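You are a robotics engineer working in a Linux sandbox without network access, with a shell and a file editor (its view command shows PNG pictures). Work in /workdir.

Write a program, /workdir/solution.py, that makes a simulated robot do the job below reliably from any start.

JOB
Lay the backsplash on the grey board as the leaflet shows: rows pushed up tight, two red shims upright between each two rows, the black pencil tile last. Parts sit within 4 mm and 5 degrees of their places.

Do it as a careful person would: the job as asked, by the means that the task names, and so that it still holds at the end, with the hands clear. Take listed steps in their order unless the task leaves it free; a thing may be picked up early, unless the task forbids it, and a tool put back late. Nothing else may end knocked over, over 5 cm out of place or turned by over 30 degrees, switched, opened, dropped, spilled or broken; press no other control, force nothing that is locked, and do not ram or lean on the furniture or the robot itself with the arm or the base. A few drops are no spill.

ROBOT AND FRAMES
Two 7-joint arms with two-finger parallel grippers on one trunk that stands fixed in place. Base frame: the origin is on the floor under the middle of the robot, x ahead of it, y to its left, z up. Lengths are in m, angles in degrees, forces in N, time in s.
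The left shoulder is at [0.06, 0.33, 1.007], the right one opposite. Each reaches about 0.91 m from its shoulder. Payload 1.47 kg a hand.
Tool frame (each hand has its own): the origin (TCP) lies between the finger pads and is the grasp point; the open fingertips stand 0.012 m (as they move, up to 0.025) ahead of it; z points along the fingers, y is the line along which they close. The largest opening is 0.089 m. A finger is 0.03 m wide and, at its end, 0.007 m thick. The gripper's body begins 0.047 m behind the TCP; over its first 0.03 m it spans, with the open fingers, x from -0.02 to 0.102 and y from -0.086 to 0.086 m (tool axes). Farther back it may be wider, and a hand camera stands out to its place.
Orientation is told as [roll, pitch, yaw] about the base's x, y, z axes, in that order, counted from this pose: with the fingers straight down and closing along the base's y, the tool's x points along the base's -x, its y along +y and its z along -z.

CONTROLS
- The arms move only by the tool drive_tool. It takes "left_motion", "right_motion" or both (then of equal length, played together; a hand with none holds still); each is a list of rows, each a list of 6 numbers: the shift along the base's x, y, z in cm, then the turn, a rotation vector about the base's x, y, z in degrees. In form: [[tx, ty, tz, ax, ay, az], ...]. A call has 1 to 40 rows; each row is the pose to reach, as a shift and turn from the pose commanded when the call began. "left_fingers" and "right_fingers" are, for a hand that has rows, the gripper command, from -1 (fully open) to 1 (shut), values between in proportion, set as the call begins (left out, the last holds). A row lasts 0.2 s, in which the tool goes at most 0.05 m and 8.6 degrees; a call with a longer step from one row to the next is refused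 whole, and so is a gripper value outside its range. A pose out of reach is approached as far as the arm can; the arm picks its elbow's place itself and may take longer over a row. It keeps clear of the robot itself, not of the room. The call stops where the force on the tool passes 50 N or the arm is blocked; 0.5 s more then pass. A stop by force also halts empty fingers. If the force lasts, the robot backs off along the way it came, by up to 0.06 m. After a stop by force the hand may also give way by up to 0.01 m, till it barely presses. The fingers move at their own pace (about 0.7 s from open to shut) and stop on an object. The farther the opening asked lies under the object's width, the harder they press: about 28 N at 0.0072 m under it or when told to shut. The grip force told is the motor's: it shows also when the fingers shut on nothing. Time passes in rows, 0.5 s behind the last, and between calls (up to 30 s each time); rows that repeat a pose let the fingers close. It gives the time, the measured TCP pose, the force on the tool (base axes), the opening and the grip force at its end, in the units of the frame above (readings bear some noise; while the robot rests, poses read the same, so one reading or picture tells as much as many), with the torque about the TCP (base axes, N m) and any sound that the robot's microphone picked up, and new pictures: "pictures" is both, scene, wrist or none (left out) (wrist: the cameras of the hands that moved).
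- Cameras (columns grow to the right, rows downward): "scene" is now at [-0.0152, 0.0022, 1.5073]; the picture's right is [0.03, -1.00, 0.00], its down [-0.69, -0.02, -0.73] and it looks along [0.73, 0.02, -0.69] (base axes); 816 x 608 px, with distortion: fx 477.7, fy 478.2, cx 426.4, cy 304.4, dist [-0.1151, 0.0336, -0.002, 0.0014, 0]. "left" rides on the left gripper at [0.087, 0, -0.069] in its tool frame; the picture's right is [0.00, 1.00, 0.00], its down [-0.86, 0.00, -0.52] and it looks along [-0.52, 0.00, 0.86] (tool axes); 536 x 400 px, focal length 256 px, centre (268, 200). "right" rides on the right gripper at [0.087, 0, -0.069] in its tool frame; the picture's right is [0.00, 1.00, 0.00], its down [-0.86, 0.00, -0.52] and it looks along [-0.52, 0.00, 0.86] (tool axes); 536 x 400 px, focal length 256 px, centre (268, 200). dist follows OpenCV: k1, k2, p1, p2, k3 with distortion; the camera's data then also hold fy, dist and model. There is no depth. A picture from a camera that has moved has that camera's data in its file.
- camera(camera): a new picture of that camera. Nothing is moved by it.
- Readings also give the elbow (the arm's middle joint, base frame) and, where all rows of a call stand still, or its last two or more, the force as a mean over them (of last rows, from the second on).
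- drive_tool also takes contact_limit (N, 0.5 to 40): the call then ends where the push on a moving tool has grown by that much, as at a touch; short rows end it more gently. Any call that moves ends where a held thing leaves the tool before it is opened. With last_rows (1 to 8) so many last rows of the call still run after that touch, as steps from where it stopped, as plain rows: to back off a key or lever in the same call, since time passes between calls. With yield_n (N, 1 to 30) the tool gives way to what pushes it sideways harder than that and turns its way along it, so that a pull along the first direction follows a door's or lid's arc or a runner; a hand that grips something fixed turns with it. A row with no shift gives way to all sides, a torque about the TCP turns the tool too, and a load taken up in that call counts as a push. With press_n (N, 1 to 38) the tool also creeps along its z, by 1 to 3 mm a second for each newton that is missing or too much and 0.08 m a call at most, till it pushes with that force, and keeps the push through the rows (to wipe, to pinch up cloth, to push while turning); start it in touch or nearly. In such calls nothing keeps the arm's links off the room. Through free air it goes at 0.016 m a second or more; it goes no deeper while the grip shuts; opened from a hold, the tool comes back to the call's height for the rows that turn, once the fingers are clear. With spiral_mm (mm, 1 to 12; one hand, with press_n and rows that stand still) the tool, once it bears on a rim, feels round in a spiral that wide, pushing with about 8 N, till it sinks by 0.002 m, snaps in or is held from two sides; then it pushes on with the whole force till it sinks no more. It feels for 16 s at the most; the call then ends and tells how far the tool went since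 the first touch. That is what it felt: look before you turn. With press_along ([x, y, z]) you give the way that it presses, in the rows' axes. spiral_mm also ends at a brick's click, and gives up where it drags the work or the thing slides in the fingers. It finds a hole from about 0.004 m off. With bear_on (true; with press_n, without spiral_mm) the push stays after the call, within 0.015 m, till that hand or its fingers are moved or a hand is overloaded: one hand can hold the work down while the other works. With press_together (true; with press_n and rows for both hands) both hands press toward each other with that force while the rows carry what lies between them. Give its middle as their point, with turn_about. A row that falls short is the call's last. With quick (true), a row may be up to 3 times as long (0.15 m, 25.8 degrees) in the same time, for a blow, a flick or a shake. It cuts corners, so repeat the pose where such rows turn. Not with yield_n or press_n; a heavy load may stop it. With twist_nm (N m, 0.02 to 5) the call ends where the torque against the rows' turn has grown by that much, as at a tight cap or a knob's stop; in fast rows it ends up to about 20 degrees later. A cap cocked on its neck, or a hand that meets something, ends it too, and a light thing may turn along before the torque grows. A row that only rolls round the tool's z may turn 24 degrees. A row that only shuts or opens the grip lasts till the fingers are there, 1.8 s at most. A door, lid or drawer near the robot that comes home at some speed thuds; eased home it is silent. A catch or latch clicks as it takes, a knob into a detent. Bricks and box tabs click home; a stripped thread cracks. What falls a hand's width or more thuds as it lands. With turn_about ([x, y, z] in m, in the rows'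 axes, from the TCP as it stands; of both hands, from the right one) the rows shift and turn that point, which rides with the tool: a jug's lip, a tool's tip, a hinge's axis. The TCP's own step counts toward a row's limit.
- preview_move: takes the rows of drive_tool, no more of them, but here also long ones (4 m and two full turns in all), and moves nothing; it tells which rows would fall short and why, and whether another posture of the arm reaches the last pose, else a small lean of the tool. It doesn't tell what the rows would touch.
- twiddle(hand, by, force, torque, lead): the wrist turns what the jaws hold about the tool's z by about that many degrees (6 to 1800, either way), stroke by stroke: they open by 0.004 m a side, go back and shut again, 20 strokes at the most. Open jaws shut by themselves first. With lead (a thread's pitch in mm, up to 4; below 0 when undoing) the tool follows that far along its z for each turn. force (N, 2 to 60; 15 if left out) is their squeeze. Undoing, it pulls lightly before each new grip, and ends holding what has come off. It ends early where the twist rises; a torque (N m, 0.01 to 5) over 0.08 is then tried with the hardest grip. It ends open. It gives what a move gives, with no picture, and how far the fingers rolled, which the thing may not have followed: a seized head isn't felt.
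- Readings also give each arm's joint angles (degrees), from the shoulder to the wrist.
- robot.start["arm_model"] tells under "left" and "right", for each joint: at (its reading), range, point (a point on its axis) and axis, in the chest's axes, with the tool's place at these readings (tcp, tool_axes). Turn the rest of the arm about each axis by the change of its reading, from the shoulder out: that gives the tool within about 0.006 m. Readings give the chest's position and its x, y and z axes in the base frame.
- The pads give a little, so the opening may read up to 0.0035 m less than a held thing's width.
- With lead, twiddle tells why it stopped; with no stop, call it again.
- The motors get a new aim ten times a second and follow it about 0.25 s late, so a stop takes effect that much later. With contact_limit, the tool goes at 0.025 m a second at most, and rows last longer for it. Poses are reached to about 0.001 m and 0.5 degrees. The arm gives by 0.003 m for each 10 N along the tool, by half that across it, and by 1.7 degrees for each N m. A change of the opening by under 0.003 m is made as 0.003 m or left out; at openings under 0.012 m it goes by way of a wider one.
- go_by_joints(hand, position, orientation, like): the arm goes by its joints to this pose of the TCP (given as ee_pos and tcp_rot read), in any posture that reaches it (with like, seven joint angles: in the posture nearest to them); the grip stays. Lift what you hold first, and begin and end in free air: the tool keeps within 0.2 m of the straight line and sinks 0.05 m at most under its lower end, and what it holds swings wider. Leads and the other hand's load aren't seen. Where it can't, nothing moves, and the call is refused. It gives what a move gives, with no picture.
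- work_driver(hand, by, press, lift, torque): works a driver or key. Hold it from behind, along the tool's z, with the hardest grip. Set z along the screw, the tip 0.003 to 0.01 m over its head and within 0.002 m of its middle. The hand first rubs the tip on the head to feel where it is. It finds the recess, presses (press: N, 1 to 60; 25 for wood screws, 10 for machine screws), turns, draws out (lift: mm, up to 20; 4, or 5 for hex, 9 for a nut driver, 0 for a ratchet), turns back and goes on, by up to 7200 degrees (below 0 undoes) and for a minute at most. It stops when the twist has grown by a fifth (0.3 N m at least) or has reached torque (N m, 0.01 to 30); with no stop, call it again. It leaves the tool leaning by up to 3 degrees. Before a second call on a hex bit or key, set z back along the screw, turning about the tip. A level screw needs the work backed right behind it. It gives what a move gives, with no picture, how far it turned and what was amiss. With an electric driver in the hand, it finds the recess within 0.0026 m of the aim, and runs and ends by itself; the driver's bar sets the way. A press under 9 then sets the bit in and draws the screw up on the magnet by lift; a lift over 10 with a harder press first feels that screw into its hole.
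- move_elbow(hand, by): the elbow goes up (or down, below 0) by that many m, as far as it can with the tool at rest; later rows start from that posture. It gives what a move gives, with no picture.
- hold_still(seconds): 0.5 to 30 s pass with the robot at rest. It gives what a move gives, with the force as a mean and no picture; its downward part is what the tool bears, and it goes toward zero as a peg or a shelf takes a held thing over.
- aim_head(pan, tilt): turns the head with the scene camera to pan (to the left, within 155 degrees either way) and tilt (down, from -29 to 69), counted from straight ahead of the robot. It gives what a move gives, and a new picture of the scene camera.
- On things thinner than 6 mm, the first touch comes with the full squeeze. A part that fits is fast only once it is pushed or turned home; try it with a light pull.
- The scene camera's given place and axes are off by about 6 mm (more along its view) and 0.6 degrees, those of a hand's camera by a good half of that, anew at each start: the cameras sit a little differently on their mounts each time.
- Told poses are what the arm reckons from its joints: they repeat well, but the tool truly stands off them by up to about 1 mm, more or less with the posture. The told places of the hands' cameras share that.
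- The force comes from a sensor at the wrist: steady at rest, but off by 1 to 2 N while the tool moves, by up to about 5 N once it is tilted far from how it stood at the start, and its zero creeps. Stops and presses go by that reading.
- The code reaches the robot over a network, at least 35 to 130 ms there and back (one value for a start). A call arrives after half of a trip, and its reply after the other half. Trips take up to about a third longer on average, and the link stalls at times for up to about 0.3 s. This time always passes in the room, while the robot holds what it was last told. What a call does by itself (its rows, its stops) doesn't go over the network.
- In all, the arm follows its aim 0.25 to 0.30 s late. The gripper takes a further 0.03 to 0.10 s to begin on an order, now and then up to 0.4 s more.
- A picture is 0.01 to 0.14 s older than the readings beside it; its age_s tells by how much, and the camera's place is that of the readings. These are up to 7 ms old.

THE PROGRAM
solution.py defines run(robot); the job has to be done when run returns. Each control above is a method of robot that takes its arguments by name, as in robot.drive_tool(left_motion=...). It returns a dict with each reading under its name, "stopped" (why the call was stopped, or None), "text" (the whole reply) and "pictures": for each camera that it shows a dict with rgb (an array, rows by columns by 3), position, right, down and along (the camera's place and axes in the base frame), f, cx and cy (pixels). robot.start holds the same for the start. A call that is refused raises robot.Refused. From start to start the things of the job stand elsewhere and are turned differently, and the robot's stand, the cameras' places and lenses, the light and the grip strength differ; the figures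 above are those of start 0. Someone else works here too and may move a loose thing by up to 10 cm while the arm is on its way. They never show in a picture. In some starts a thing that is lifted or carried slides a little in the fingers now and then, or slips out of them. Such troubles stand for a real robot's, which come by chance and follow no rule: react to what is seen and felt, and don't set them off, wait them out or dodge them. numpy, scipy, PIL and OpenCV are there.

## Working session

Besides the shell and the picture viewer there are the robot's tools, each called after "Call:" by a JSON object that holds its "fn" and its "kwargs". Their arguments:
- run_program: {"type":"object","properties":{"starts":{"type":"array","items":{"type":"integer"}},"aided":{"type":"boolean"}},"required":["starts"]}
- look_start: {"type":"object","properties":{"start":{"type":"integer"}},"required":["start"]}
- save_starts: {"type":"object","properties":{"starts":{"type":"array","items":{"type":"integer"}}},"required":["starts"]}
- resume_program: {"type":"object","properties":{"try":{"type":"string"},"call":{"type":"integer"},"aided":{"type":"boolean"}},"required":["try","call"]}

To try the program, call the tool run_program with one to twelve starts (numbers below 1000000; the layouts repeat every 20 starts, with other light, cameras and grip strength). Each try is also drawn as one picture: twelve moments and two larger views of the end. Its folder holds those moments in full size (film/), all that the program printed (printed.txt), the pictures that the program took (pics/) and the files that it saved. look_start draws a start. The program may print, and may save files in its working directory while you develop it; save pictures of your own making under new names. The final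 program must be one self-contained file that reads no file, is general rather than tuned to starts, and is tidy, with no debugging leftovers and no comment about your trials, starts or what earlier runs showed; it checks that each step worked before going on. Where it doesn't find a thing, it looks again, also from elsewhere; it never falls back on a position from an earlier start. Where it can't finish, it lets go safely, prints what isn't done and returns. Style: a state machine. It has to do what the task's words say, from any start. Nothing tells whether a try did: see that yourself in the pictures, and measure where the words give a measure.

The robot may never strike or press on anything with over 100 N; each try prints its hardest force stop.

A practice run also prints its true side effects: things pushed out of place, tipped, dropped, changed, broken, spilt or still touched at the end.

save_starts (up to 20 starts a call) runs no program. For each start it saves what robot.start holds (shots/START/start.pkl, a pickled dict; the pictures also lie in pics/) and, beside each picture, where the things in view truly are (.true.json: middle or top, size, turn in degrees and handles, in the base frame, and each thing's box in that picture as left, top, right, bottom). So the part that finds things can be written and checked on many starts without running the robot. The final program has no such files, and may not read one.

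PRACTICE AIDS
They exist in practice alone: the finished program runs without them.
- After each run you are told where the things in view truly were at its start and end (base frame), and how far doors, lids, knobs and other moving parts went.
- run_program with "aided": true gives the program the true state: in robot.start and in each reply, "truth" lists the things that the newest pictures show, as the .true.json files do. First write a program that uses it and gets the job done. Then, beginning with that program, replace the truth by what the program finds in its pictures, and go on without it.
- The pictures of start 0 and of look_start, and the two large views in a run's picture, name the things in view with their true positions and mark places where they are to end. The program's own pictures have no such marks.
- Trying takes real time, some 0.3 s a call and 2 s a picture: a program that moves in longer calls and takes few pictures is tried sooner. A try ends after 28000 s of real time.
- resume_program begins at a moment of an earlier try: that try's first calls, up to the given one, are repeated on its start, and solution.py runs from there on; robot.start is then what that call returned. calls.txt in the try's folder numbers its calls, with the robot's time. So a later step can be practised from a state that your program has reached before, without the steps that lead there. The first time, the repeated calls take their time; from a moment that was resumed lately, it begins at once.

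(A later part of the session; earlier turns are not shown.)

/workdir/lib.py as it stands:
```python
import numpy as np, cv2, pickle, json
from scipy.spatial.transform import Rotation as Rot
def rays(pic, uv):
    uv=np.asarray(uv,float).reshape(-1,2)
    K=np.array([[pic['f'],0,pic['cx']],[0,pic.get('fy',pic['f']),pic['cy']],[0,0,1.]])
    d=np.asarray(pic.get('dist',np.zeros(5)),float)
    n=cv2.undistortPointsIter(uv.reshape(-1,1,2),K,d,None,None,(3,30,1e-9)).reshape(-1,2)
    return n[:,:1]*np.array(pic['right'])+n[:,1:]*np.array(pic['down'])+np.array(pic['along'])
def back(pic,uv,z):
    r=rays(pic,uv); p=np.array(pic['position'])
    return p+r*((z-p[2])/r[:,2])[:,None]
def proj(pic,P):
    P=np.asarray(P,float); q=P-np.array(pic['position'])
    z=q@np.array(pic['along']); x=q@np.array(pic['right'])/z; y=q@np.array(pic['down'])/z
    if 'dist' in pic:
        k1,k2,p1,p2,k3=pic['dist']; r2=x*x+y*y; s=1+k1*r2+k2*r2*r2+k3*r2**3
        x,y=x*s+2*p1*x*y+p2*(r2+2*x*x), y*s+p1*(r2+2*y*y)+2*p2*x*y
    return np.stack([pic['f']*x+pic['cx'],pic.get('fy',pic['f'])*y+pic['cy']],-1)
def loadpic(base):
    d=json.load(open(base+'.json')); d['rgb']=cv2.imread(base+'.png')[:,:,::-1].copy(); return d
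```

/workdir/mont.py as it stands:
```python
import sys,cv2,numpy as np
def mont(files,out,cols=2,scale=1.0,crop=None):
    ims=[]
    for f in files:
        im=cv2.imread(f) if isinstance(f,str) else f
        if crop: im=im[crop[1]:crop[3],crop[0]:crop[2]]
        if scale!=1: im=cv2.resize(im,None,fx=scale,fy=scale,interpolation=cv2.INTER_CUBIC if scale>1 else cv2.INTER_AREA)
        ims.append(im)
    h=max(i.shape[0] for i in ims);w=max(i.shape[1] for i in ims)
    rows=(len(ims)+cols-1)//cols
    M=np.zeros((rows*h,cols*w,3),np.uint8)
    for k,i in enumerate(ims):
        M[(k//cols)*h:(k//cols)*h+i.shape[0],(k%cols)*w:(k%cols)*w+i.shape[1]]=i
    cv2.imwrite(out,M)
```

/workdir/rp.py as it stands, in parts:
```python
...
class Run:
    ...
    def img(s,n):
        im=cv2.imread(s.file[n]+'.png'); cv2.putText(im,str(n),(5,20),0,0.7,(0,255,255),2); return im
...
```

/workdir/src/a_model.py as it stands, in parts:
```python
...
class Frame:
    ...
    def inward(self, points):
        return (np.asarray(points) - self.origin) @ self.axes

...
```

```bash
cd /workdir && sed -n 400,760p src/e_job.py; cat src/z_dev.py
```

```text
        self.part, self.plan = seen, self.best_grip(seen, self.slot)
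        if not self.plan or self.plan.arm is not arm:
            return State.CHOOSE
        return State.GRIP if self.plan.room >= LEAST_ROOM or part.kind is SHIM else State.FREE

    def free(self):
        """Draw a part that lies too close to its neighbours to where the fingers fit beside it."""
        bench, part, options = self.bench, self.part, []
        least = min(bench.clearance(part.footprint, part).min() - 0.001, 0.003)
        nearest = min(bench.board.inward(part.origin)[0], 0.0)
        bench.loose.remove(part)
        for angle in np.arange(0, 360, 30):
            for length in np.arange(0.008, 0.065, 0.007):
                moved = replace(part, origin=part.origin + spin(part.yaw + angle)[:, 0] * length)
                if bench.clearance(moved.footprint).min() < least or bench.board.inward(moved.origin)[0] < nearest:
                    break
                room = max(room for _, room in self.grips(moved, self.slot))
                options.append((min(room, LEAST_ROOM + 0.005) - length / 20, room, moved))
        _, room, moved = max(options, key=lambda option: option[0], default=(0, 0, None))
        if room < LEAST_ROOM:
            bench.loose.append(part)
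            return State.GRIP
        self.drag(part, moved.origin - part.origin)
        bench.loose.append(moved)
        self.part, self.plan = moved, self.best_grip(moved, self.slot)
        return State.APPROACH if self.plan else State.CHOOSE

    def drag(self, part, shift):
        """Press the fingertips lightly on a part's top and draw it along."""
        heading, opening, poses = wrap(part.yaw, 90), part.half[1] / 2, []
        for tilt in TILTS:
            pose = pose_at(np.zeros(3), heading, tilt)
            corner = frame_of(pose).outward((-FINGER_WIDTH / 2 * (tilt > 0), 0, fingertip(opening)))
            poses.append(shifted(pose, part.outward(part.half * UP) - corner))
        arm, pose = self.easiest(poses, self.arms)
        self.take(arm)
        self.hover(pose, opening)
        arm.glide(raised(pose, 0.015))
        if not arm.feel(raised(pose, -0.008), step=0.0015):
            raise Setback(f"the {part.kind.name} was not felt")
        goal = shifted(arm.pose, shift * (1 + 0.001 / np.linalg.norm(shift)))
        arm.creep(arm.pose, goal, goal, step=0.0015, press_n=5, press_along=[0, 0, -1])
        arm.glide(raised(arm.pose, 0.015))

    def grip(self):
        plan, part = self.plan, self.part
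        self.bench.failed_grips.append(plan.tips)
        self.close_on(part, plan.pose, part.kind.size[1] + max(plan.room, LEAST_ROOM) - FINGER_THICKNESS)
        self.bench.failed_grips.pop()
        return State.CARRY if self.slot else State.PARK

    def close_on(self, part, pose, opening):
        """Feel the open fingers down beside a part and shut them; beside a flat shim they go right to the floor."""
        arm, normal = self.arm, part.axes[:, 2]
        above = shifted(pose, normal * (part.kind.depth + 0.004))
        arm.glide(at_height(above, arm.pose[2]), above, opening=opening)
        deepest, step = (shifted(pose, -0.005 * normal), 0.001) if part.kind is FLAT_SHIM else (pose, 0.0025)
        touched = arm.feel(deepest, deepest, step=step, limit=4.0)
        if touched and (arm.pose - pose)[:3] @ normal > 0.4 * part.kind.depth:
            raise Setback(f"the fingers met something beside the {part.kind.name}")
        arm.set_fingers(0.0)
        if not arm.holds(part.kind.size[1]):
            raise Setback(f"the fingers missed the {part.kind.name}")
        self.held = Part(arm.tool.inward(part.origin) * (1, 0, 1), arm.tool.axes.T @ part.axes, part.kind)
        self.bench.loose.remove(part)

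    # -- laying it

    def pose_for(self, origin, pitch=0.0, heading=None):
        """The pose that brings the held part's middle to a point, pitched so far, and by default along the rows."""
        heading = self.bench.board.yaw - 90 * self.arm.sign if heading is None else heading
        tilt = np.degrees(np.arctan2(self.held.axes[0, 2], -self.held.axes[2, 2])) + pitch
        pose = pose_at(np.zeros(3), heading, tilt)
        return shifted(pose, origin - frame_of(pose).outward(self.held.origin))

    def bring(self, *waypoints):
        """Lift the held part, carry it along some waypoints and make sure that it is still in the fingers."""
        arm = self.arm
        z = max(waypoints[-1][2], arm.pose[2] + 0.04)
        arm.glide(*(at_height(pose, z) for pose in (arm.pose, *waypoints)))
        if not arm.holds(self.held.kind.size[1]):
            raise Setback(f"the {self.held.kind.name} has left the fingers")

    def let_go(self):
        self.arm.set_fingers(0.026 if self.held.kind is SHIM else self.arm.opening + 0.0045)
        self.held = None

    def carry(self):
        """Carry the part round the laid rows to above its slot."""
        slot, board = self.slot, self.bench.board
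        above = self.pose_for(self.bench.target(slot, slot.slack).origin + CARRY_HEIGHT * UP)
        (u, v, _), far = board.inward(self.arm.pose[:3]), board.inward(above[:3])[0]
        if slot.kind is PENCIL:
            v = np.sign(v) * max(abs(v), PENCIL.size[0] / 2 + BOARD.size[1] / 2 + BATTEN_WIDTH)
        corner = pose_at(board.outward((far, v, 0)), *above[3:])
        self.bring(*([corner] if slot.kind is PENCIL or slot.row and far > u + 0.03 else []), above)
        return State.SET_DOWN

    def set_down(self):
        """Lower the part between its neighbours until it rests on the board, and let go of it."""
        slot = self.slot
        target = self.bench.target(slot, slot.slack)
        pose = self.thread_pencil(target.origin) if slot.kind is PENCIL else self.enter(target.origin)
        if not self.arm.feel(raised(pose, 0.002), raised(pose, -0.008)):
            raise Setback(f"the {slot.kind.name} did not come to rest")
        self.let_go()
        self.bench.place(slot, target)
        return State.INSPECT

    def enter(self, origin):
        """Bring a tile or a shim to just above the board, shifting it a little wherever it meets a neighbour.

        A touch lower than the battens' tops is the board itself, met early by a part that has slid in the fingers.
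        """
        arm, slot, axes = self.arm, self.slot, self.bench.board.axes
        low, high = self.bench.lane(slot)
        entry, pose = (self.pose_for(origin + axes[:, 1] * (np.clip(slot.v, low + margin, high - margin) - slot.v))
                       for margin in np.minimum((0.004, 0.0008), (high - low) / 2))
        arm.glide(at_height(entry, arm.pose[2]))
        for nudge in SHIM_NUDGES if slot.kind is SHIM else TILE_NUDGES:
            start = raised(shifted(entry, axes[:, :2] @ nudge), 0.003)
            arm.glide(at_height(arm.pose, start[2] + 0.016), raised(start, 0.016))
            if arm.feel(start, step=0.0015):
                if arm.pose[2] > entry[2] + BATTEN_HEIGHT - 0.0015:
                    continue
                start = at_height(start, arm.pose[2] + 0.0015)
                arm.creep(start)
            if not np.allclose(entry, pose) and arm.feel(start + pose - entry):
                return raised(arm.pose + (entry - pose) * 0.3, -0.003)
            return raised(start + pose - entry, -0.003)
        raise Setback(f"the {slot.kind.name} does not go into its place")

    def thread_pencil(self, origin):
        """The pencil tile just fits: dip one end, feel for the board and the batten with it, then level the tile."""
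        arm, way, lever = self.arm, self.bench.board.axes[:, 1] * -self.arm.sign, PENCIL.size[0] / 2
        dip, sag = 5.0, 0.0

        def dipped(pitch, shift, height):
            rise = np.sin(np.radians(pitch)) * lever
            return self.pose_for(origin + way * shift + (rise + height) * UP, sag - pitch)

        for start in (-0.012, -0.035):
            arm.glide(at_height(arm.pose, dipped(dip, start, 0.025)[2]), dipped(dip, start, 0.025))
            if not arm.feel(dipped(dip, start, -0.02), step=0.0015):
                raise Setback("the pencil tile did not find the board")
            height = arm.pose[2] - dipped(dip, start, 0.0)[2]
            arm.creep(dipped(dip, start, height + 0.003))
            if arm.feel(dipped(dip, start + 0.035, height + 0.003), limit=2.5):
                shift = (arm.pose - dipped(dip, 0.0, 0.0))[:3] @ way - 0.0006
                sag = np.degrees(height / lever)
                arm.creep(dipped(dip + sag, shift, 0.003))
                arm.feel(dipped(0, shift, 0.003), step=0.001)
                return dipped(0, shift, 0.0)
        raise Setback("the pencil tile did not find the batten")

    def inspect(self):
        """Rise from the part and see where it has come to lie."""
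        arm, slot = self.arm, self.slot
        view = arm.glide(raised(arm.pose, 0.012), raised(arm.pose, 0.045 if slot.kind is SHIM else 0.06), look=True)
        if slot.kind is SHIM:
            views = [view, self.hover(self.facing(slot.part), 0.056, look=True)]
            seen = fit_standing(views, slot.part, self.bench.board.origin[2] + 0.014)
        else:
            seen = refine([view], slot.part)
        if seen.match < 0.55:
            slot.fill(None)
            raise Setback(f"the {slot} is not where it was put")
        slot.part = seen
        return State.CHOOSE

    def shift(self):
        """Draw a laid tile to its place."""
        bench, slot = self.bench, self.slot
        shift = -bench.board.axes[:, :2] @ bench.residue(slot)[:2]
        self.drag(slot.part, shift)
        bench.place(slot, replace(slot.part, origin=slot.part.origin + shift))
        return State.INSPECT

    def centre(self):
        """Bring a standing shim to its place along the joint by closing the fingers loosely on its edges."""
        bench, slot = self.bench, self.slot
        shim, goal = bench.target(slot, 0, bench.error(slot)[1]), bench.target(slot)
        self.take(min(self.arms, key=lambda arm: np.linalg.norm(arm.shoulder - shim.origin)))
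        arm, start = self.arm, self.facing(shim)
        self.hover(start, 0.04)
        if arm.feel(start, step=0.003):
            raise Setback(f"the fingers met the {slot}")
        arm.set_fingers(SHIM.size[0] + 0.001)
        arm.feel(*[shifted(start, goal.origin - shim.origin)] * 2, limit=12.0)
        arm.set_fingers(0.04)
        bench.place(slot, goal)
        return State.INSPECT

    # -- pushing a row up tight

    def pusher(self, slot):
        """The arm, its pose at the touch with the part in its place, and the opening for the push."""
        board, poses = self.bench.board, []
        opening = min(slot.kind.size[0] - 0.024, 0.07)
        for tilt in TILTS:
            sine, cosine = np.sin(np.radians(tilt)), np.cos(np.radians(tilt))
            lead = 0.0145 * cosine + (0.0055 / cosine - fingertip(opening)) * sine
            u = slot.u + slot.kind.size[1] / 2 + lead + slot.slack + 0.005
            poses.append(pose_at(board.outward((u, slot.v, 0.003 + hang(opening, tilt))), board.yaw, tilt))
        arm, start = self.easiest(poses, self.arms)
        return arm, shifted(start, -board.axes[:, 0] * (slot.slack + 0.005)), opening

    def push(self):
        """Push a part toward the near batten with the edges of both fingers, which also squares it."""
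        bench, slot = self.bench, self.slot
        way, aim, (u, v, yaw) = bench.board.axes[:, 0], bench.aim(slot), bench.error(slot)
        arm, pose, opening = self.pusher(slot)
        self.take(arm)
        start = shifted(pose, way * (max(u, 0) + 0.005 + 0.0007 * abs(yaw)))
        self.hover(start, opening)
        arm.glide(raised(start, 0.018))
        if arm.feel(start, step=0.003, limit=4.0):
            raise Setback(f"the fingers met something behind the {slot}")
        if slot.backed and not aim:
            arm.feel(*[shifted(pose, -0.004 * way)] * 2, step=0.0007, limit=5.0 + 4 * slot.corrections)
        else:
            arm.feel(*[shifted(pose, aim * way)] * 3, step=0.0007, limit=4.0 + 4 * slot.corrections)
        slot.fill(bench.target(slot, max((arm.tool.origin - pose[:3]) @ way, 0), v), aim)
        back = shifted(arm.pose, 0.004 * way)
        arm.glide(back, raised(back, CARRY_HEIGHT))
        return State.CHOOSE

    def check(self):
        """Measure all that is laid, in two pictures from above."""
        bench, board = self.bench, self.bench.board
        poses = [pose_at(board.outward((u, 0.0, 0.13)), board.yaw, tilt) for u, tilt in ((0.195, 10), (0.01, 15))]
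        self.take(self.arm if self.strain(self.arm, *poses) < 3 else self.easiest(poses[:1], self.arms)[0])
        views = [self.arm.glide(pose, opening=0.0, look=True) for pose in poses]
        for slot in bench.slots:
            if slot.part:
                if slot.kind is SHIM:
                    seen = fit_standing(views, bench.target(slot, 0, bench.error(slot)[1]), board.origin[2] + 0.013)
                else:
                    seen = refine(views, slot.part, reach=0.008 if self.disturbed else 0.004)
                slot.part, slot.checked = seen if seen.match > 0.45 else None, True
        self.disturbed = False
        return State.CHOOSE

    # -- putting right a part that has strayed

    def park(self):
        """Put the held part down on a free spot of the table; a shim that is on its side or head is let topple."""
        arm, kind, bench = self.arm, self.held.kind, self.bench
        upend, toppling = kind in TO_UPEND, kind not in (*TILES, *TO_UPEND, SHIM)
        outward = bench.board.yaw + 90 * arm.sign * upend
        heading = outward if not upend or kind is FLAT_SHIM and self.held.axes[0, 0] > 0 else outward - 180 * arm.sign
        self.slot = None
        for spot in bench.free_spots(kind, outward, arm.sign, (0.28, 0.43) if upend else (0.22, 0.57)):
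            pose = self.pose_for(spot.origin, 30.0 * toppling, heading)
            if self.strain(arm, pose, *(self.upending(spot) if upend else ())) < np.inf:
                break
        else:
            raise Setback(f"there is no free spot for the {kind.name}")
        self.bring(raised(pose, CARRY_HEIGHT + BOARD.size[2]))
        arm.glide(raised(pose, 0.025))
        if not arm.feel(raised(pose, -0.015), step=0.0015):
            raise Setback(f"the {kind.name} did not come to rest")
        self.let_go()
        arm.glide(raised(arm.pose, 0.04))
        if not toppling:
            bench.loose.append(spot)
        self.part = spot
        if upend:
            return State.STAND_UP if kind is FLAT_SHIM else State.TURN_OVER
        return State.CHOOSE

    @staticmethod
    def upending(part):
        """The pose in which the fingers' corners take a flat part by one end, and that which has it on the other end.

        A shim is then upright, while a tile leans so far over that it will topple onto its other face.
        """
        corner, lever = (FINGER_WIDTH / 2, 0, fingertip(part.kind.size[1])), part.half[0] - 0.0035
        for tilt, h in ((-25, part.half[2] - part.kind.depth),
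                        (62 if part.kind is FLAT_SHIM else 79, lever + part.half[0] - part.half[2])):
            pose = pose_at(np.zeros(3), wrap(part.yaw + 180, 360), tilt)
            yield shifted(pose, part.outward((-lever, 0, h)) - frame_of(pose).outward(corner))

    def upend(self):
        """Take the parked part by its edges and swing it upright; gives the pose in which it touches the table."""
        part, opening = self.part, self.part.kind.size[1] + 0.012
        lying, upended = self.upending(part)
        self.hover(lying, opening)
        self.close_on(part, lying, opening)
        self.bring(raised(upended, 0.035))
        return upended

    def leave_upended(self):
        arm, self.held = self.arm, None
        arm.set_fingers(arm.opening + 0.02)
        clear = raised(arm.pose, 0.08)
        arm.glide(clear, pose_at(clear[:3], clear[3]))

    def stand_up(self):
        """Stand a flat shim on its legs."""
        arm, shim, standing = self.arm, self.part, self.upend()
        arm.glide(raised(standing, 0.012))
        if not arm.feel(raised(standing, -0.012), step=0.0007, limit=2.5):
            raise Setback("the shim did not come to stand")
        self.leave_upended()
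        middle = shim.outward((0.005 - shim.half[0], 0, 0))
        self.bench.loose.append(Part(middle, spin(shim.yaw + 90), SHIM).resting_on(self.bench.table))
        return State.CHOOSE

    def turn_over(self):
        """Let an upturned tile topple onto its back from just above the table; it is then searched for anew."""
        self.arm.glide(raised(self.upend(), 0.015))
        self.leave_upended()
        return State.CHOOSE

    # -- trouble and the end

    def recover(self):
        """Put down what the hand still holds and draw back; the part in work has to be found anew."""
        arm, bench = self.arm, self.bench
        if self.held and arm.holds(self.held.kind.size[1]):
            if self.slot:
                self.take(arm)
                return State.PARK
            arm.feel(at_height(arm.pose, bench.table), step=0.003)
        self.held = None
        if arm:
            if arm.reading("gripper_force") > 5:
                arm.set_fingers(arm.opening + 0.005)
            arm.glide(at_height(arm.pose, max(arm.pose[2], 0.85)))
        if self.head_mount is None:
            return State.FIND_BOARD if self.setbacks < len(HEAD_POSES) else State.FINISH
        bench.loose = [part for part in bench.loose if part is not self.part]
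        self.disturbed, self.searches = any(slot.part for slot in bench.slots), 0
        return State.CHOOSE

    def finish(self):
        """Tell what isn't done, going by the last measurements, and take the hands away."""
        faults = ["the board is empty"]
        if self.bench:
            faults = [f"the {slot} is missing" for slot in self.bench.slots if not slot.part]
            faults += [f"the {slot} is off its place" for slot in self.bench.slots
                       if slot.part and not self.bench.in_place(slot, TOLERANCE)]
        print("Not done: " + "; ".join(faults) + "." if faults else "The backsplash is laid.")
        for arm in self.arms:
            arm.rest()
        return State.DONE


def run(robot):
    Job(robot).run()


# ================================================================================== development logging only
import time as _time, traceback as _tb
np.set_printoptions(precision=4, suppress=True, linewidth=200)
_LOG = open("log.txt", "w")
def _p(*a):
    _LOG.write(" ".join(map(str, a)) + "\n"); _LOG.flush()
_J = []
def _pp(part):
    b = _J[0].bench.board
    e = Rotation.from_matrix(b.axes.T @ part.axes).as_euler("xyz", degrees=True)
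    return "%s uvh %s rpy %s m%.2f" % (part.kind.name, (b.inward(part.origin) * 1000).round(1), e.round(1), part.match)
class _Robot:
    def __init__(s, r):
        s._r = r; s.start = r.start; s.Refused = r.Refused; s.n = 0; s.t = 0; s.truth = []
    def __getattr__(s, name):
        f = getattr(s._r, name)
        def g(**k):
            s.n += 1
            r = f(**k); s.t = r.get("t", s.t)
            side = k.get("hand") or ("left" if "left_motion" in k else "right" if "right_motion" in k else None)
            if side:
                b = _J[0].bench.board if _J[0].bench else Frame(np.zeros(3), np.eye(3))
                _p("   #%d t%.1f %s %s n%d uvh%s rot%s F%s w%.4f j%s %s %s" % (
                    s.n, s.t, name[:5], side[0], len(k.get(side + "_motion", [])), (b.inward(r[side + "_ee_pos"]) * 1000).round(1),
                    np.array(r[side + "_tcp_rot"]).round(1), np.array(r[side + "_ft_force"]).round(1), r[side + "_grip_width"],
                    np.array(r[side + "_joint angles"]).round().astype(int),
                    " ".join("%s=%s" % (a, k[a]) for a in ("contact_limit", "press_n") if a in k) + (" PIC" if r.get("pictures") else ""), (r["stopped"] or "").replace("the force on the tool changed by as much as was asked","TOUCH").split("; the commanded")[0][:150]))
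            else:
                _p("   #%d %s" % (s.n, name))
            if r.get("pictures") and r.get("truth"):
                s.truth = r["truth"]["things"] if isinstance(r["truth"], dict) else r["truth"]
                if side and _J[0].bench:
                    for t in s.truth:
                        if np.linalg.norm(np.array(t["centre"][:2]) - r[side + "_ee_pos"][:2]) < 0.035:
                            _p("        TRUE", t["name"], (b.inward(t["centre"]) * 1000).round(1), t["yaw"], "tilt", t["tilt"])
            return r
        return g
import pickle as _pk
_REC = {"views": {}, "fits": []}
_vinit, _refine = View.__init__, refine
def _vi(self, picture, mount=np.zeros(6), grey=None, hidden=()):
    _vinit(self, picture, mount, grey, hidden)
    self.n = _J[0].robot.n
    _REC["views"][self.n] = dict(pos=np.array(picture["position"]), mount=mount, grey=grey, hidden=hidden, truth=_J[0].robot.truth)
View.__init__ = _vi
def refine(views, part, freedom=FLAT, reach=0.008, above=-np.inf):
    r = _refine(views, part, freedom, reach, above)
    _REC["fits"].append(dict(views=[v.n for v in views], origin=part.origin, axes=part.axes, kind=part.kind.name, freedom=freedom, reach=reach, above=above, out=(r.origin, r.axes, r.match), state=_J[0].now))
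    return r
def _truth():
    b = _J[0].bench.board
    return "; ".join("%s %s y%.0f t%.1f" % (t["name"], (b.inward(t["centre"]) * 1000).round(1), t["yaw"], t["tilt"]) for t in _J[0].robot.truth
                     if _J[0]._near is not None and np.linalg.norm(np.array(t["centre"][:2]) - _J[0]._near[:2]) < 0.045)
def _wrap_state(name):
    f = getattr(Job, name)
    def g(self):
        t0 = _time.process_time(); self.now = name
        _p("%s [%s]" % (name.upper(), self.slot))
        try:
            r = f(self)
        except (Setback, self.robot.Refused) as e:
            _p("  SETBACK", e); _EV.append("%d:%s:%s" % (self.robot.n, name, str(e)[:60])); raise
        if name == "calibrate":
            _p("  board", self.bench.board.origin, self.bench.board.yaw, [a.mount * 1000 for a in self.arms], self.head_mount * 1000)
        if name == "survey":
            for p in self.bench.loose: _p("  loose", _pp(p))
        if name == "approach": _p("  seen", _pp(self.part), self.plan and (self.plan.arm.side, self.plan.pose[3:].round(1), self.plan.room))
        if name in ("inspect", "push") and self.slot.part: _p("  laid", _pp(self.slot.part), "err", (np.array(self.bench.error(self.slot)) * (1000, 1000, 1)).round(1))
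        if name == "check":
            for s in self.bench.slots:
                if s.part: _p("  check", _pp(s.part), "err", (np.array(self.bench.error(s)) * (1000, 1000, 1)).round(1))
        if name in ("free", "shift", "centre", "park", "stand_up", "turn_over") or name == "seek" and r is State.SURVEY: _EV.append("%d:%s" % (self.robot.n, name.upper()))
        dt = _time.process_time() - t0
        if dt > 1.5: _p("  cpu %.1f" % dt)
        return r
    setattr(Job, name, g)
_EV = []
for _s in State:
    if _s is not State.DONE: _wrap_state(_s.name.lower())
_examine = Job.examine
def _ex(self, point, kinds):
    n0 = self.robot.n; known = [(p.origin, p.axes, p.kind.name, p.kind.size) for p in self.bench.parts]
    r = _examine(self, point, kinds); self._near = r.origin if r else point
    _REC.setdefault("examined", []).append(dict(views=[n for n in _REC["views"] if n > n0], point=point, kinds=[k.name for k in kinds], known=known,
        racks={k: (p.origin, p.axes) for k, p in self.bench.racks.items()}, out=r and (r.origin, r.axes, r.kind.name, r.kind.size, r.match)))
    _p("  examined", (self.bench.board.inward(point) * 1000).round(), "->", r and (_pp(r), r.kind.size), "| TRUE", _truth())
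    return r
Job.examine = _ex
# test of the recoveries: open the fingers at a random point of some carries
_DROP = dict(DROPS)
_bring = Job.bring
def _br(self, *waypoints):
    arm, kind = self.arm, self.held.kind
    if self.now == "carry" and self._dropped.get(self.slot, 0) < _DROP.get("times", 1) and self._rng.random() < _DROP.get(kind.colour, _DROP.get("tile", 0)):
        self._dropped[self.slot] = self._dropped.get(self.slot, 0) + 1
        z = max(waypoints[-1][2], arm.pose[2] + 0.04); path = [at_height(p, z) for p in (arm.pose, *waypoints)]
        s = np.cumsum([0] + [np.linalg.norm((b - a)[:3]) + 1e-6 for a, b in zip(path, path[1:])])
        at = lambda d: np.array([np.interp(d, s, c) for c in np.array(path).T])
        d = s[-1] * self._rng.uniform(-0.1, 1.05); d = min(max(d, 0), s[-1])
        arm.glide(*[p for p, k in zip(path, s) if k < d], at(d))
        step = min(0.02, 6 / (1e-6 + max(np.linalg.norm((at(d + 0.001 * k + 0.001) - at(d + 0.001 * k))[3:]) for k in range(60)) / 0.001))
        arm.drive([at(d + step * k) for k in (1, 2, 3)], opening=arm.opening + 0.02)
        raise Setback("TEST drop of " + kind.name)
    return _bring(self, *waypoints)
Job.bring = _br
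_survey = Job.survey
def _sv(self):
    global TO_UPEND
    r = _survey(self)
    if not hasattr(self, "_flipped"):
        self._flipped = True
        for p in self.bench.loose:
            if p.kind in TILES[:6] and self._rng.random() < _DROP.get("flip", 0):
                p.kind = p.kind._replace(name="flip me"); TO_UPEND += (p.kind,)
    return r
Job.survey = _sv
_leave = Job.leave_upended
def _lv(self):
    if self.held.kind is FLAT_SHIM:
        self.robot.camera(camera=self.arm.side); self._near = self.arm.pose[:3]; _p("  STANDING", _truth())
    _leave(self)
Job.leave_upended = _lv
def run(robot):
    r = _Robot(robot); j = Job(r); _J.append(j)
    j._dropped = {}; j._rng = np.random.default_rng(int(np.sum(robot.start["pictures"]["scene"]["rgb"], dtype=np.int64)))
    import builtins
    globals()["print"] = lambda *a: None if str(a[0]).startswith("Setback") else builtins.print(*a)
    try:
        j.run()
    except Exception:
        _p(_tb.format_exc()); print(_tb.format_exc())
    if j.bench: _REC["board"] = (j.bench.board.origin, j.bench.board.axes)
    _pk.dump(_REC, open("rec.pkl", "wb"))
    _p("EVENTS", " | ".join(_EV))
    print("calls", r.n, "t", r.t, "setbacks", j.setbacks)
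```

```bash
cd /workdir && cat lv.sh ev.sh; ls runs | tail -3; for s in 7 13 14 15 16 17; do echo "== $s"; grep -h "STANDING" runs/*016*/*$s/log.txt 2>/dev/null | head -8; done; ls runs/$(ls runs | tail -1)
```

```text
#!/bin/bash
# lv.sh RUN START : condensed log into /tmp/l.txt
sed -E 's/ j\[[^]]*\]//; s/ +/ /g; s/contact_limit/cl/; s/stopped in row ([0-9]+) \([a-z ]*\)/@\1/; s/ t[0-9.]+ drive//' /workdir/runs/$(printf %03d $1)_start$2/log.txt | cut -c1-230 > /tmp/l.txt
#!/bin/bash
for d in /workdir/runs/$(printf %03d $1)_*; do echo "== ${d##*start}: $(tail -1 $d/log.txt | sed 's/EVENTS//; s/carry:TEST drop of/drop/g; s/the //g; s/ tile//g; s/a part slipped from \(left\|right\) hand/SLIP/g' | tr '|' '\n' | awk '{k=$0; sub(/^ *[0-9]+:/,"",k); c[k]++; if (c[k]<=4) printf "%s|", $0; else if (c[k]==5) printf " (more%s)|", k}' | sed 's/ | */|/g' | cut -c1-900)"; done
016_start16
016_start17
016_start7
== 7
== 13
== 14
== 15
== 16
== 17
calls.txt
film
film.png
log.txt
pics
printed.txt
rec.pkl
solution.py
```

```bash
cd /workdir && for s in 7 13 14 15 16 17; do echo "== $s"; grep -h "STANDING" runs/016_start$s/log.txt | head -12 | cut -c1-120; done; ./lv.sh 16 13; grep -n "STAND_UP" /tmp/l.txt | head -3; sed -n "$(grep -n 'STAND_UP' /tmp/l.txt | head -1 | cut -d: -f1),+40p" /tmp/l.txt
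```

```text
== 7
  STANDING tile shim [ 129.5 -266.5    8.8] y-180 t3.0
  STANDING tile shim [  69.5 -265.4    8.8] y180 t1.0
  STANDING 
  STANDING 
  STANDING 
  STANDING 
  STANDING 
  STANDING 
  STANDING 
  STANDING 
  STANDING 
  STANDING 
== 13
  STANDING tile shim [  85.  -295.4    9.2] y0 t3.0
  STANDING tile shim [  83.9 -296.4    9.2] y0 t3.0
  STANDING tile shim [  83.9 -296.4    9.2] y0 t3.0
  STANDING tile shim [  85.9 -296.4    9.2] y0 t3.0
  STANDING tile shim [  84.9 -297.4    9.2] y0 t3.0
  STANDING tile shim [  84.9 -296.4    9.2] y0 t3.0
  STANDING tile shim [  84.9 -296.4    9.2] y0 t3.0
  STANDING tile shim [  84.9 -297.4    9.2] y0 t3.0
  STANDING tile shim [  84.9 -296.4    9.2] y0 t3.0
  STANDING tile shim [  84.9 -296.4    9.2] y0 t3.0
  STANDING tile shim [  84.9 -296.4    9.2] y0 t3.0
  STANDING tile shim [  84.9 -296.4    9.2] y0 t3.0
== 14
  STANDING tile shim [ 129.6 -267.     9.2] y-180 t3.0
  STANDING tile shim [ 129.6 -266.     9.2] y-180 t3.0
  STANDING tile shim [ 130.6 -267.     9.2] y-180 t3.0
  STANDING tile shim [ 130.6 -267.     9.2] y-179 t3.0
  STANDING tile shim [ 130.6 -267.     9.2] y-180 t3.0
  STANDING tile shim [ 130.6 -267.     9.2] y-180 t3.0
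  STANDING tile shim [ 130.6 -267.     9.2] y-180 t3.0
  STANDING tile shim [ 130.6 -267.     9.2] y-180 t3.0
  STANDING tile shim [ 130.6 -267.     9.2] y180 t3.0
  STANDING tile shim [ 130.6 -267.     9.2] y-180 t3.0
  STANDING tile shim [ 130.6 -267.     9.2] y180 t3.0
  STANDING tile shim [ 130.6 -267.     9.2] y-180 t3.0
== 15
== 16
  STANDING tile shim [ 129.8 -267.1    8.8] y0 t3.0
  STANDING tile shim [ 130.8 -267.1    8.8] y0 t3.0
  STANDING tile shim [ 130.8 -267.1    8.8] y0 t3.0
  STANDING tile shim [ 129.8 -267.1    8.8] y0 t3.0
  STANDING tile shim [ 130.8 -267.1    8.8] y0 t4.0
  STANDING tile shim [ 129.8 -266.1    8.8] y0 t4.0
== 17
  STANDING 
  STANDING 
  STANDING 
391:STAND_UP [None]
448:STAND_UP [None]
503:STAND_UP [None]
STAND_UP [None]
 #205 r n3 uvh[ 85.2 -310.6 77.1] rot[-0.1 0. 90.1] F[-0.4 -0.1 -0.3] w0.0304 
 #206 r n25 uvh[ 85.3 -300.1 80.7] rot[ -0.1 -20. -125.4] F[-0.2 0.6 0.1] w0.0385 
 #207 r n11 uvh[ 85. -296.4 82.1] rot[ -0.1 -25.2 -89.7] F[-0.7 0. -0.5] w0.0385 
 #208 r n3 uvh[ 84.8 -296.8 26.3] rot[ -0.1 -25.2 -89.7] F[-0.8 0.1 -0.4] w0.0385 
 #209 r n14 uvh[ 85.1 -297.1 17.5] rot[ 0. -25.2 -89.7] F[-0.7 -0.3 0.9] w0.0385 cl=4.0 @11: TOUCH
 #210 r n4 uvh[ 85.2 -296.8 18.2] rot[ 0. -25.1 -89.7] F[-0.7 0.9 2.2] w0.0260 
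 #211 r n20 uvh[ 84.7 -323.6 58.8] rot[ -0.1 62.2 -90. ] F[ 0.7 -0.1 1.7] w0.0260 
 #212 r n3 uvh[ 84.3 -323.4 35.2] rot[ -0.1 62.1 -89.9] F[0.6 0.3 1.7] w0.0260 
 #213 r n35 uvh[ 85.1 -322.6 23.4] rot[ -0.2 62.2 -90. ] F[ 0.7 -0.2 2.3] w0.0260 cl=2.5 @21: TOUCH
 #214 camera
 STANDING tile shim [ 85. -295.4 9.2] y0 t3.0
 #215 r n4 uvh[ 85.1 -322.6 23.4] rot[ -0.2 62.1 -90. ] F[0.5 0. 1.8] w0.0460 
 #216 r n16 uvh[ 85.1 -323.4 103.8] rot[ -0.2 -0.1 -90.1] F[-0.4 -0.2 0. ] w0.0460 
CHOOSE [None]
CHECK [None]
 #217 r n19 uvh[195.4 -0.2 129.3] rot[ 0.1 10.1 -179.8] F[-0.4 -0.2 -0.3] w0.0000 PIC 
 #218 r n8 uvh[ 10. -0.2 129.9] rot[ -0.1 15. -179.9] F[-0.6 -0.2 -0.3] w0.0000 PIC 
 TRUE green tile [ 24.9 -26.2 5.2] 90.0 tilt 0
 check white tile uvh [25.2 82.7 5. ] rpy [ 0. 0. 90.2] m1.00 err [0.2 0.2 0.2]
 check green tile uvh [ 25.5 -27.2 5. ] rpy [ 0. 0. 89.9] m0.77 err [ 0.5 0.3 -0.1]
 check blue half tile uvh [ 25.9 -109.1 5. ] rpy [ 0. 0. 90.1] m1.00 err [0.9 0.9 0.1]
 check green half tile uvh [ 82.2 110.1 5. ] rpy [ 0. 0. 90.1] m0.96 err [2.8 0.1 0.1]
 check white tile uvh [87.3 27.2 5. ] rpy [ 0. 0. 90.5] m1.00 err [ 7.9 -0.3 0.5]
 check white tile uvh [ 81.6 -82.5 5. ] rpy [ 0. 0. 89.9] m1.00 err [ 2.2 -0. -0.1]
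CHOOSE [None]
APPROACH [shim of row 2 at +110 mm]
 #219 r n19 uvh[ 84.9 -295.4 85.1] rot[ 0.1 0.1 -90. ] F[-0.3 0.1 -0.1] w0.0559 PIC 
 TRUE tile shim [ 85. -279.4 -8.8] 0.0 tilt 90
 SETBACK the shim is not where it was
RECOVER [shim of row 2 at +110 mm]
 #220 r n3 uvh[ 84.8 -294.4 99.4] rot[ 0.1 0.1 -90. ] F[-0.5 0.3 -0.1] w0.0559 
CHOOSE [shim of row 2 at +110 mm]
SEEK [shim of row 2 at +110 mm]
 #221 r n19 uvh[-121.7 -428.9 269.2] rot[ -0.2 0. -179.8] F[-0.4 0. 0. ] w0.0556 
 #222 t550.7 go_by r n0 uvh[-121.7 -428.2 268.8] rot[ -0.3 -0.1 -179.8] F[-0.3 0.3 0.1] w0.0556 
 #223 camera
 #224 r n12 uvh[ 64.3 -274.7 100. ] rot[ -0.2 27.9 180. ] F[-0.5 -0.2 -0.1] w0.0889 PIC 
 TRUE tile shim [ 85. -279.4 -8.8] 0.0 tilt 90
 #225 r n6 uvh[ -15.8 -190.1 100.1] rot[ -0.1 28. -180. ] F[-0.3 -0.3 0. ] w0.0889 PIC 
 #226 r n8 uvh[ -15.1 -360.6 100.3] rot[ -0.1 28. -179.9] F[-0.6 -0.3 -0.1] w0.0889 PIC 
```

```bash
cd /workdir && cat rp.py | head -60; ./lv.sh 12 $(ls runs | grep 012_ | head -1 | sed 's/.*start//'); grep -n -A6 "APPROACH \[shim" /tmp/l.txt | head -60
```

```text
"""replay helpers: R=Run('runs/008_start2'); R.view(n); R.fits"""
import glob,pickle,json,sys,time
exec(''.join(open(f).read() for f in sorted(glob.glob('/workdir/src/[a-y]_*.py'))))
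from lib import loadpic
from mont import mont
np.set_printoptions(precision=4,suppress=True,linewidth=190)
KINDS={k.name:k for k in TILES+(SHIM,)}
class Run:
    def __init__(s,d):
        if not d.startswith('runs'): a,_,b=d.partition('.'); d=glob.glob(f'/workdir/runs/{int(a):03d}_'+('start'+b if b else '*'))[0]
        s.d=d; s.rec=pickle.load(open(d+'/rec.pkl','rb')); s.fits=s.rec['fits']; s.board=Frame(*s.rec['board'])
        files=[f[:-5] for f in sorted(glob.glob(d+'/pics/*.json'),key=lambda f:int(f.split('/')[-1].split('_')[0])) if 'true' not in f and '/000_' not in f]
        pos=[np.array(json.load(open(f+'.json'))['position']) for f in files]; s.file={}; k=0
        for n,v in s.rec['views'].items():
            j=k
            while j<len(files) and np.linalg.norm(pos[j]-v['pos'])>2e-4: j+=1
            if j<len(files): s.file[n]=files[j]; k=j+1
    def view(s,n):
        v=s.rec['views'][n]; return View(loadpic(s.file[n]),v['mount'],v['grey'],v['hidden'])
    def img(s,n):
        im=cv2.imread(s.file[n]+'.png'); cv2.putText(im,str(n),(5,20),0,0.7,(0,255,255),2); return im
    def part(s,f): return Part(f['origin'],f['axes'],KINDS[f['kind']])
    def pp(s,p): return '%s %s %s m%.2f'%(p.kind.name,(s.board.inward(p.origin)*1000).round(1),Rotation.from_matrix(s.board.axes.T@p.axes).as_euler('xyz',degrees=True).round(1),p.match)
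def draw(v,parts,s=2,above=-9,mask=False):
    im=v.picture['rgb'][...,::-1].copy()
    if mask: im[v.clear<1]=im[v.clear<1]//2+np.array([60,0,60],np.uint8)
    im=cv2.resize(im,None,fx=s,fy=s,interpolation=cv2.INTER_CUBIC)
    for p in parts:
        for q in v.project(p.outward(outline(v,p,above)[0])): cv2.circle(im,tuple((q*s+(s-1)/2).round().astype(int).tolist()),1,(0,255,255),-1)
    return im
if __name__=='__main__':
    R=Run(sys.argv[1]); ns=[int(a) for a in sys.argv[2:]]
    mont([R.img(n) for n in ns],'/workdir/v/a.png',min(3,len(ns)))
244:APPROACH [shim of row 2 at +110 mm]
245- #121 l n14 uvh[293.4 227.4 93.4] rot[ 0. 20. 179.8] F[-1.7 -0.4 -0.3] w0.0560 PIC 
246- seen shim uvh [295.7 228.5 13. ] rpy [ 0. 0. 90.] m1.00 ('left', array([-90.1266, 0. ]), 0.018)
247-GRIP [shim of row 2 at +110 mm]
248- #122 l n21 uvh[295.9 227.8 62.2] rot[-0.1 0. 89.7] F[-0.8 -0.2 -0.2] w0.0160 
249- #123 l n10 uvh[295.5 228. 40.3] rot[-0.1 0. 89.7] F[-0.6 -0.1 -0.1] w0.0160 cl=4.0 
250- #124 l n4 uvh[295. 227.9 40.4] rot[ 0.1 0. 89.8] F[-3.1 -0.3 0.5] w0.0044 
--
276:APPROACH [shim of row 2 at -110 mm]
277- #138 l n14 uvh[-21.2 310.5 269.2] rot[ 0.1 0.1 179.6] F[-0.6 -0.1 -0.4] w0.0260 
278- #139 r n18 uvh[ 292.6 -228.1 92.6] rot[ -0.1 20.3 179.6] F[-0.2 0.1 -0.3] w0.0564 PIC 
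279- TRUE tile shim [ 295.3 -226.7 13.1] -90.0 tilt 0
280- seen shim uvh [ 295.8 -228.2 13. ] rpy [ 0. 0. 90.] m1.00 ('right', array([89.8734, 0. ]), 0.018)
281-GRIP [shim of row 2 at -110 mm]
282- #140 r n21 uvh[ 295.5 -227.8 61.7] rot[ 0. 0.1 -90.3] F[-0.1 0.1 -0.2] w0.0148 
--
428:APPROACH [shim of row 3 at -110 mm]
429- #213 r n9 uvh[ 293.2 -289.8 93.1] rot[ -0.1 20.5 179.8] F[ 0. 0. -0.1] w0.0560 PIC 
430- TRUE tile shim [ 295.4 -288.7 13.1] -90.0 tilt 0
431- seen shim uvh [ 295.5 -289.8 13. ] rpy [ 0. 0. 90.] m1.00 ('right', array([89.8734, 0. ]), 0.018)
432-GRIP [shim of row 3 at -110 mm]
433- #214 r n21 uvh[ 294.8 -289.5 62.4] rot[ -0.1 0.5 -90.6] F[ 0.1 -0.1 -0.2] w0.0160 
434- #215 r n10 uvh[ 295.5 -290. 40.3] rot[ -0.1 0.5 -90.6] F[ 0.1 0. -0.2] w0.0160 cl=4.0 
--
463:APPROACH [shim of row 3 at +110 mm]
464- #230 r n21 uvh[ -19.8 -529.5 269. ] rot[ -0.2 0.6 179.7] F[ 0.1 -0.1 -0.2] w0.0260 
465- #231 l n14 uvh[292.6 288.9 92.8] rot[ -0.1 20. 179.3] F[-2.2 -0.4 -0.3] w0.0564 PIC 
466- TRUE tile shim [294.1 291.3 13.1] -90.0 tilt 0
467- seen shim uvh [295.7 290.1 13. ] rpy [ 0. 0. 90.] m1.00 ('left', array([-90.1266, 0. ]), 0.018)
468-GRIP [shim of row 3 at +110 mm]
469- #232 l n21 uvh[294.9 290.2 62. ] rot[-0.1 -0.2 89.3] F[-0.9 -0.5 -0.3] w0.0160 
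--
617:APPROACH [shim of row 4 at +110 mm]
618- #302 l n17 uvh[293.1 351. 88.9] rot[ 0.2 -0.1 179.9] F[-1. -0.6 -0.3] w0.0557 PIC 
619- TRUE tile shim [294. 353.3 13.1] -90.0 tilt 0
620- seen shim uvh [294.8 352.1 13. ] rpy [ 0. 0. 90.] m1.00 ('left', array([-90.1266, 0. ]), 0.018)
621-GRIP [shim of row 4 at +110 mm]
622- #303 l n21 uvh[294.9 351.7 61.9] rot[ 0.1 -0.2 89.8] F[-1.1 -0.4 -0.2] w0.0156 
623- #304 l n10 uvh[294.9 352.4 40. ] rot[ 0.1 -0.2 89.8] F[-1.3 -0.3 -0.3] w0.0156 cl=4.0 
--
652:APPROACH [shim of row 4 at -110 mm]
653- #319 l n17 uvh[-21.7 311.6 269. ] rot[ 0.3 0.2 179.6] F[-1.1 -0.2 -0.4] w0.0260 
654- #320 r n16 uvh[ 292.1 -351.2 88.8] rot[ 0. -0.3 -179.9] F[0.1 0.1 0.1] w0.0543 PIC 
655- seen shim uvh [ 296.1 -352. 13. ] rpy [ 0. 0. 90.] m1.00 ('right', array([89.8734, 0. ]), 0.018)
656-GRIP [shim of row 4 at -110 mm]
657- #321 r n21 uvh[ 296. -352.4 61.4] rot[ 0. -0.4 -90.2] F[0.2 0.2 0.1] w0.0152 
658- #322 r n10 uvh[ 295.6 -352.1 40. ] rot[ 0. -0.4 -90.2] F[0.2 0.2 0.1] w0.0152 cl=4.0 
```

```bash
cd /workdir && python3 - <<'E'
from rp import *
import os
R=Run('12')
print(R.d)
ims=[]
for n in (213,302):
    im=R.img(n); ims.append(cv2.resize(im[60:330,100:460],None,fx=2.2,fy=2.2,interpolation=cv2.INTER_CUBIC))
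mont(ims,'v/a.png',2)
E
```

```text
/workdir/runs/012_start26Traceback (most recent call last):
  File "<stdin>", line 7, in <module>
  File "/workdir/rp.py", line 21, in img
    im=cv2.imread(s.file[n]+'.png'); cv2.putText(im,str(n),(5,20),0,0.7,(0,255,255),2); return im
                  ~~~~~~^^^
KeyError: 213
```

View /workdir/v/a.png

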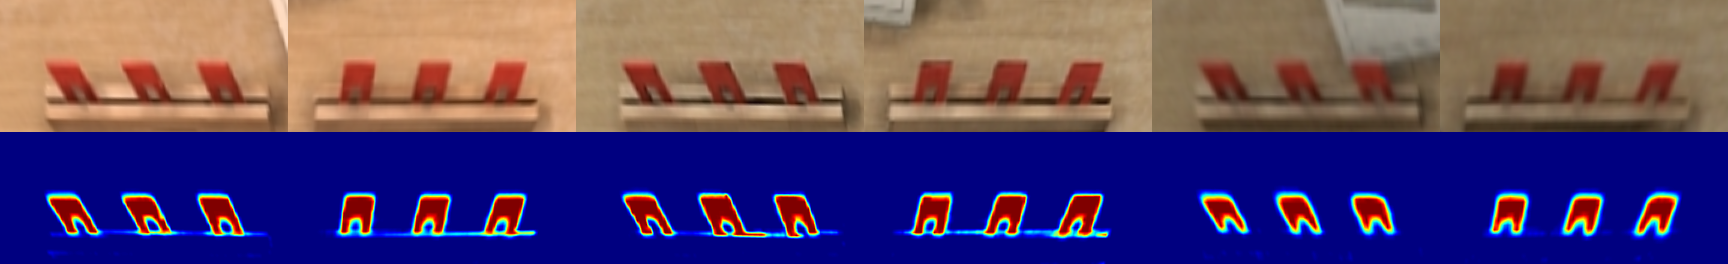

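```bash
cd /workdir && python3 - <<'E'
from rp import *
R=Run('16.13')
ns=[(f['views'][0],R.board.inward(f['origin']).round(3)) for f in R.fits if f['state']=='approach' and f['kind']=='shim']
print(ns[:3])
R=Run('15.10')
ns=[(f['views'][0],R.board.inward(f['origin']).round(3)) for f in R.fits if f['state']=='approach' and f['kind']=='shim' and R.board.inward(f['origin'])[0]>0.28]
print(ns)
ims=[]
for n,_ in (ns[0],ns[-1]):
    im=R.img(n); ims.append(cv2.resize(im[60:330,100:460],None,fx=2.2,fy=2.2,interpolation=cv2.INTER_CUBIC))
mont(ims,'v/a.png',2)
E
```

```text
[(184, array([ 0.294, -0.228,  0.013])), (196, array([ 0.212, -0.203, -0.009])), (219, array([ 0.085, -0.295,  0.009]))]
[(206, array([ 0.294, -0.228,  0.013])), (224, array([0.294, 0.228, 0.013])), (320, array([ 0.294, -0.289,  0.013])), (338, array([0.294, 0.29 , 0.013])), (426, array([0.294, 0.352, 0.013])), (478, array([ 0.294, -0.352,  0.013]))]
```

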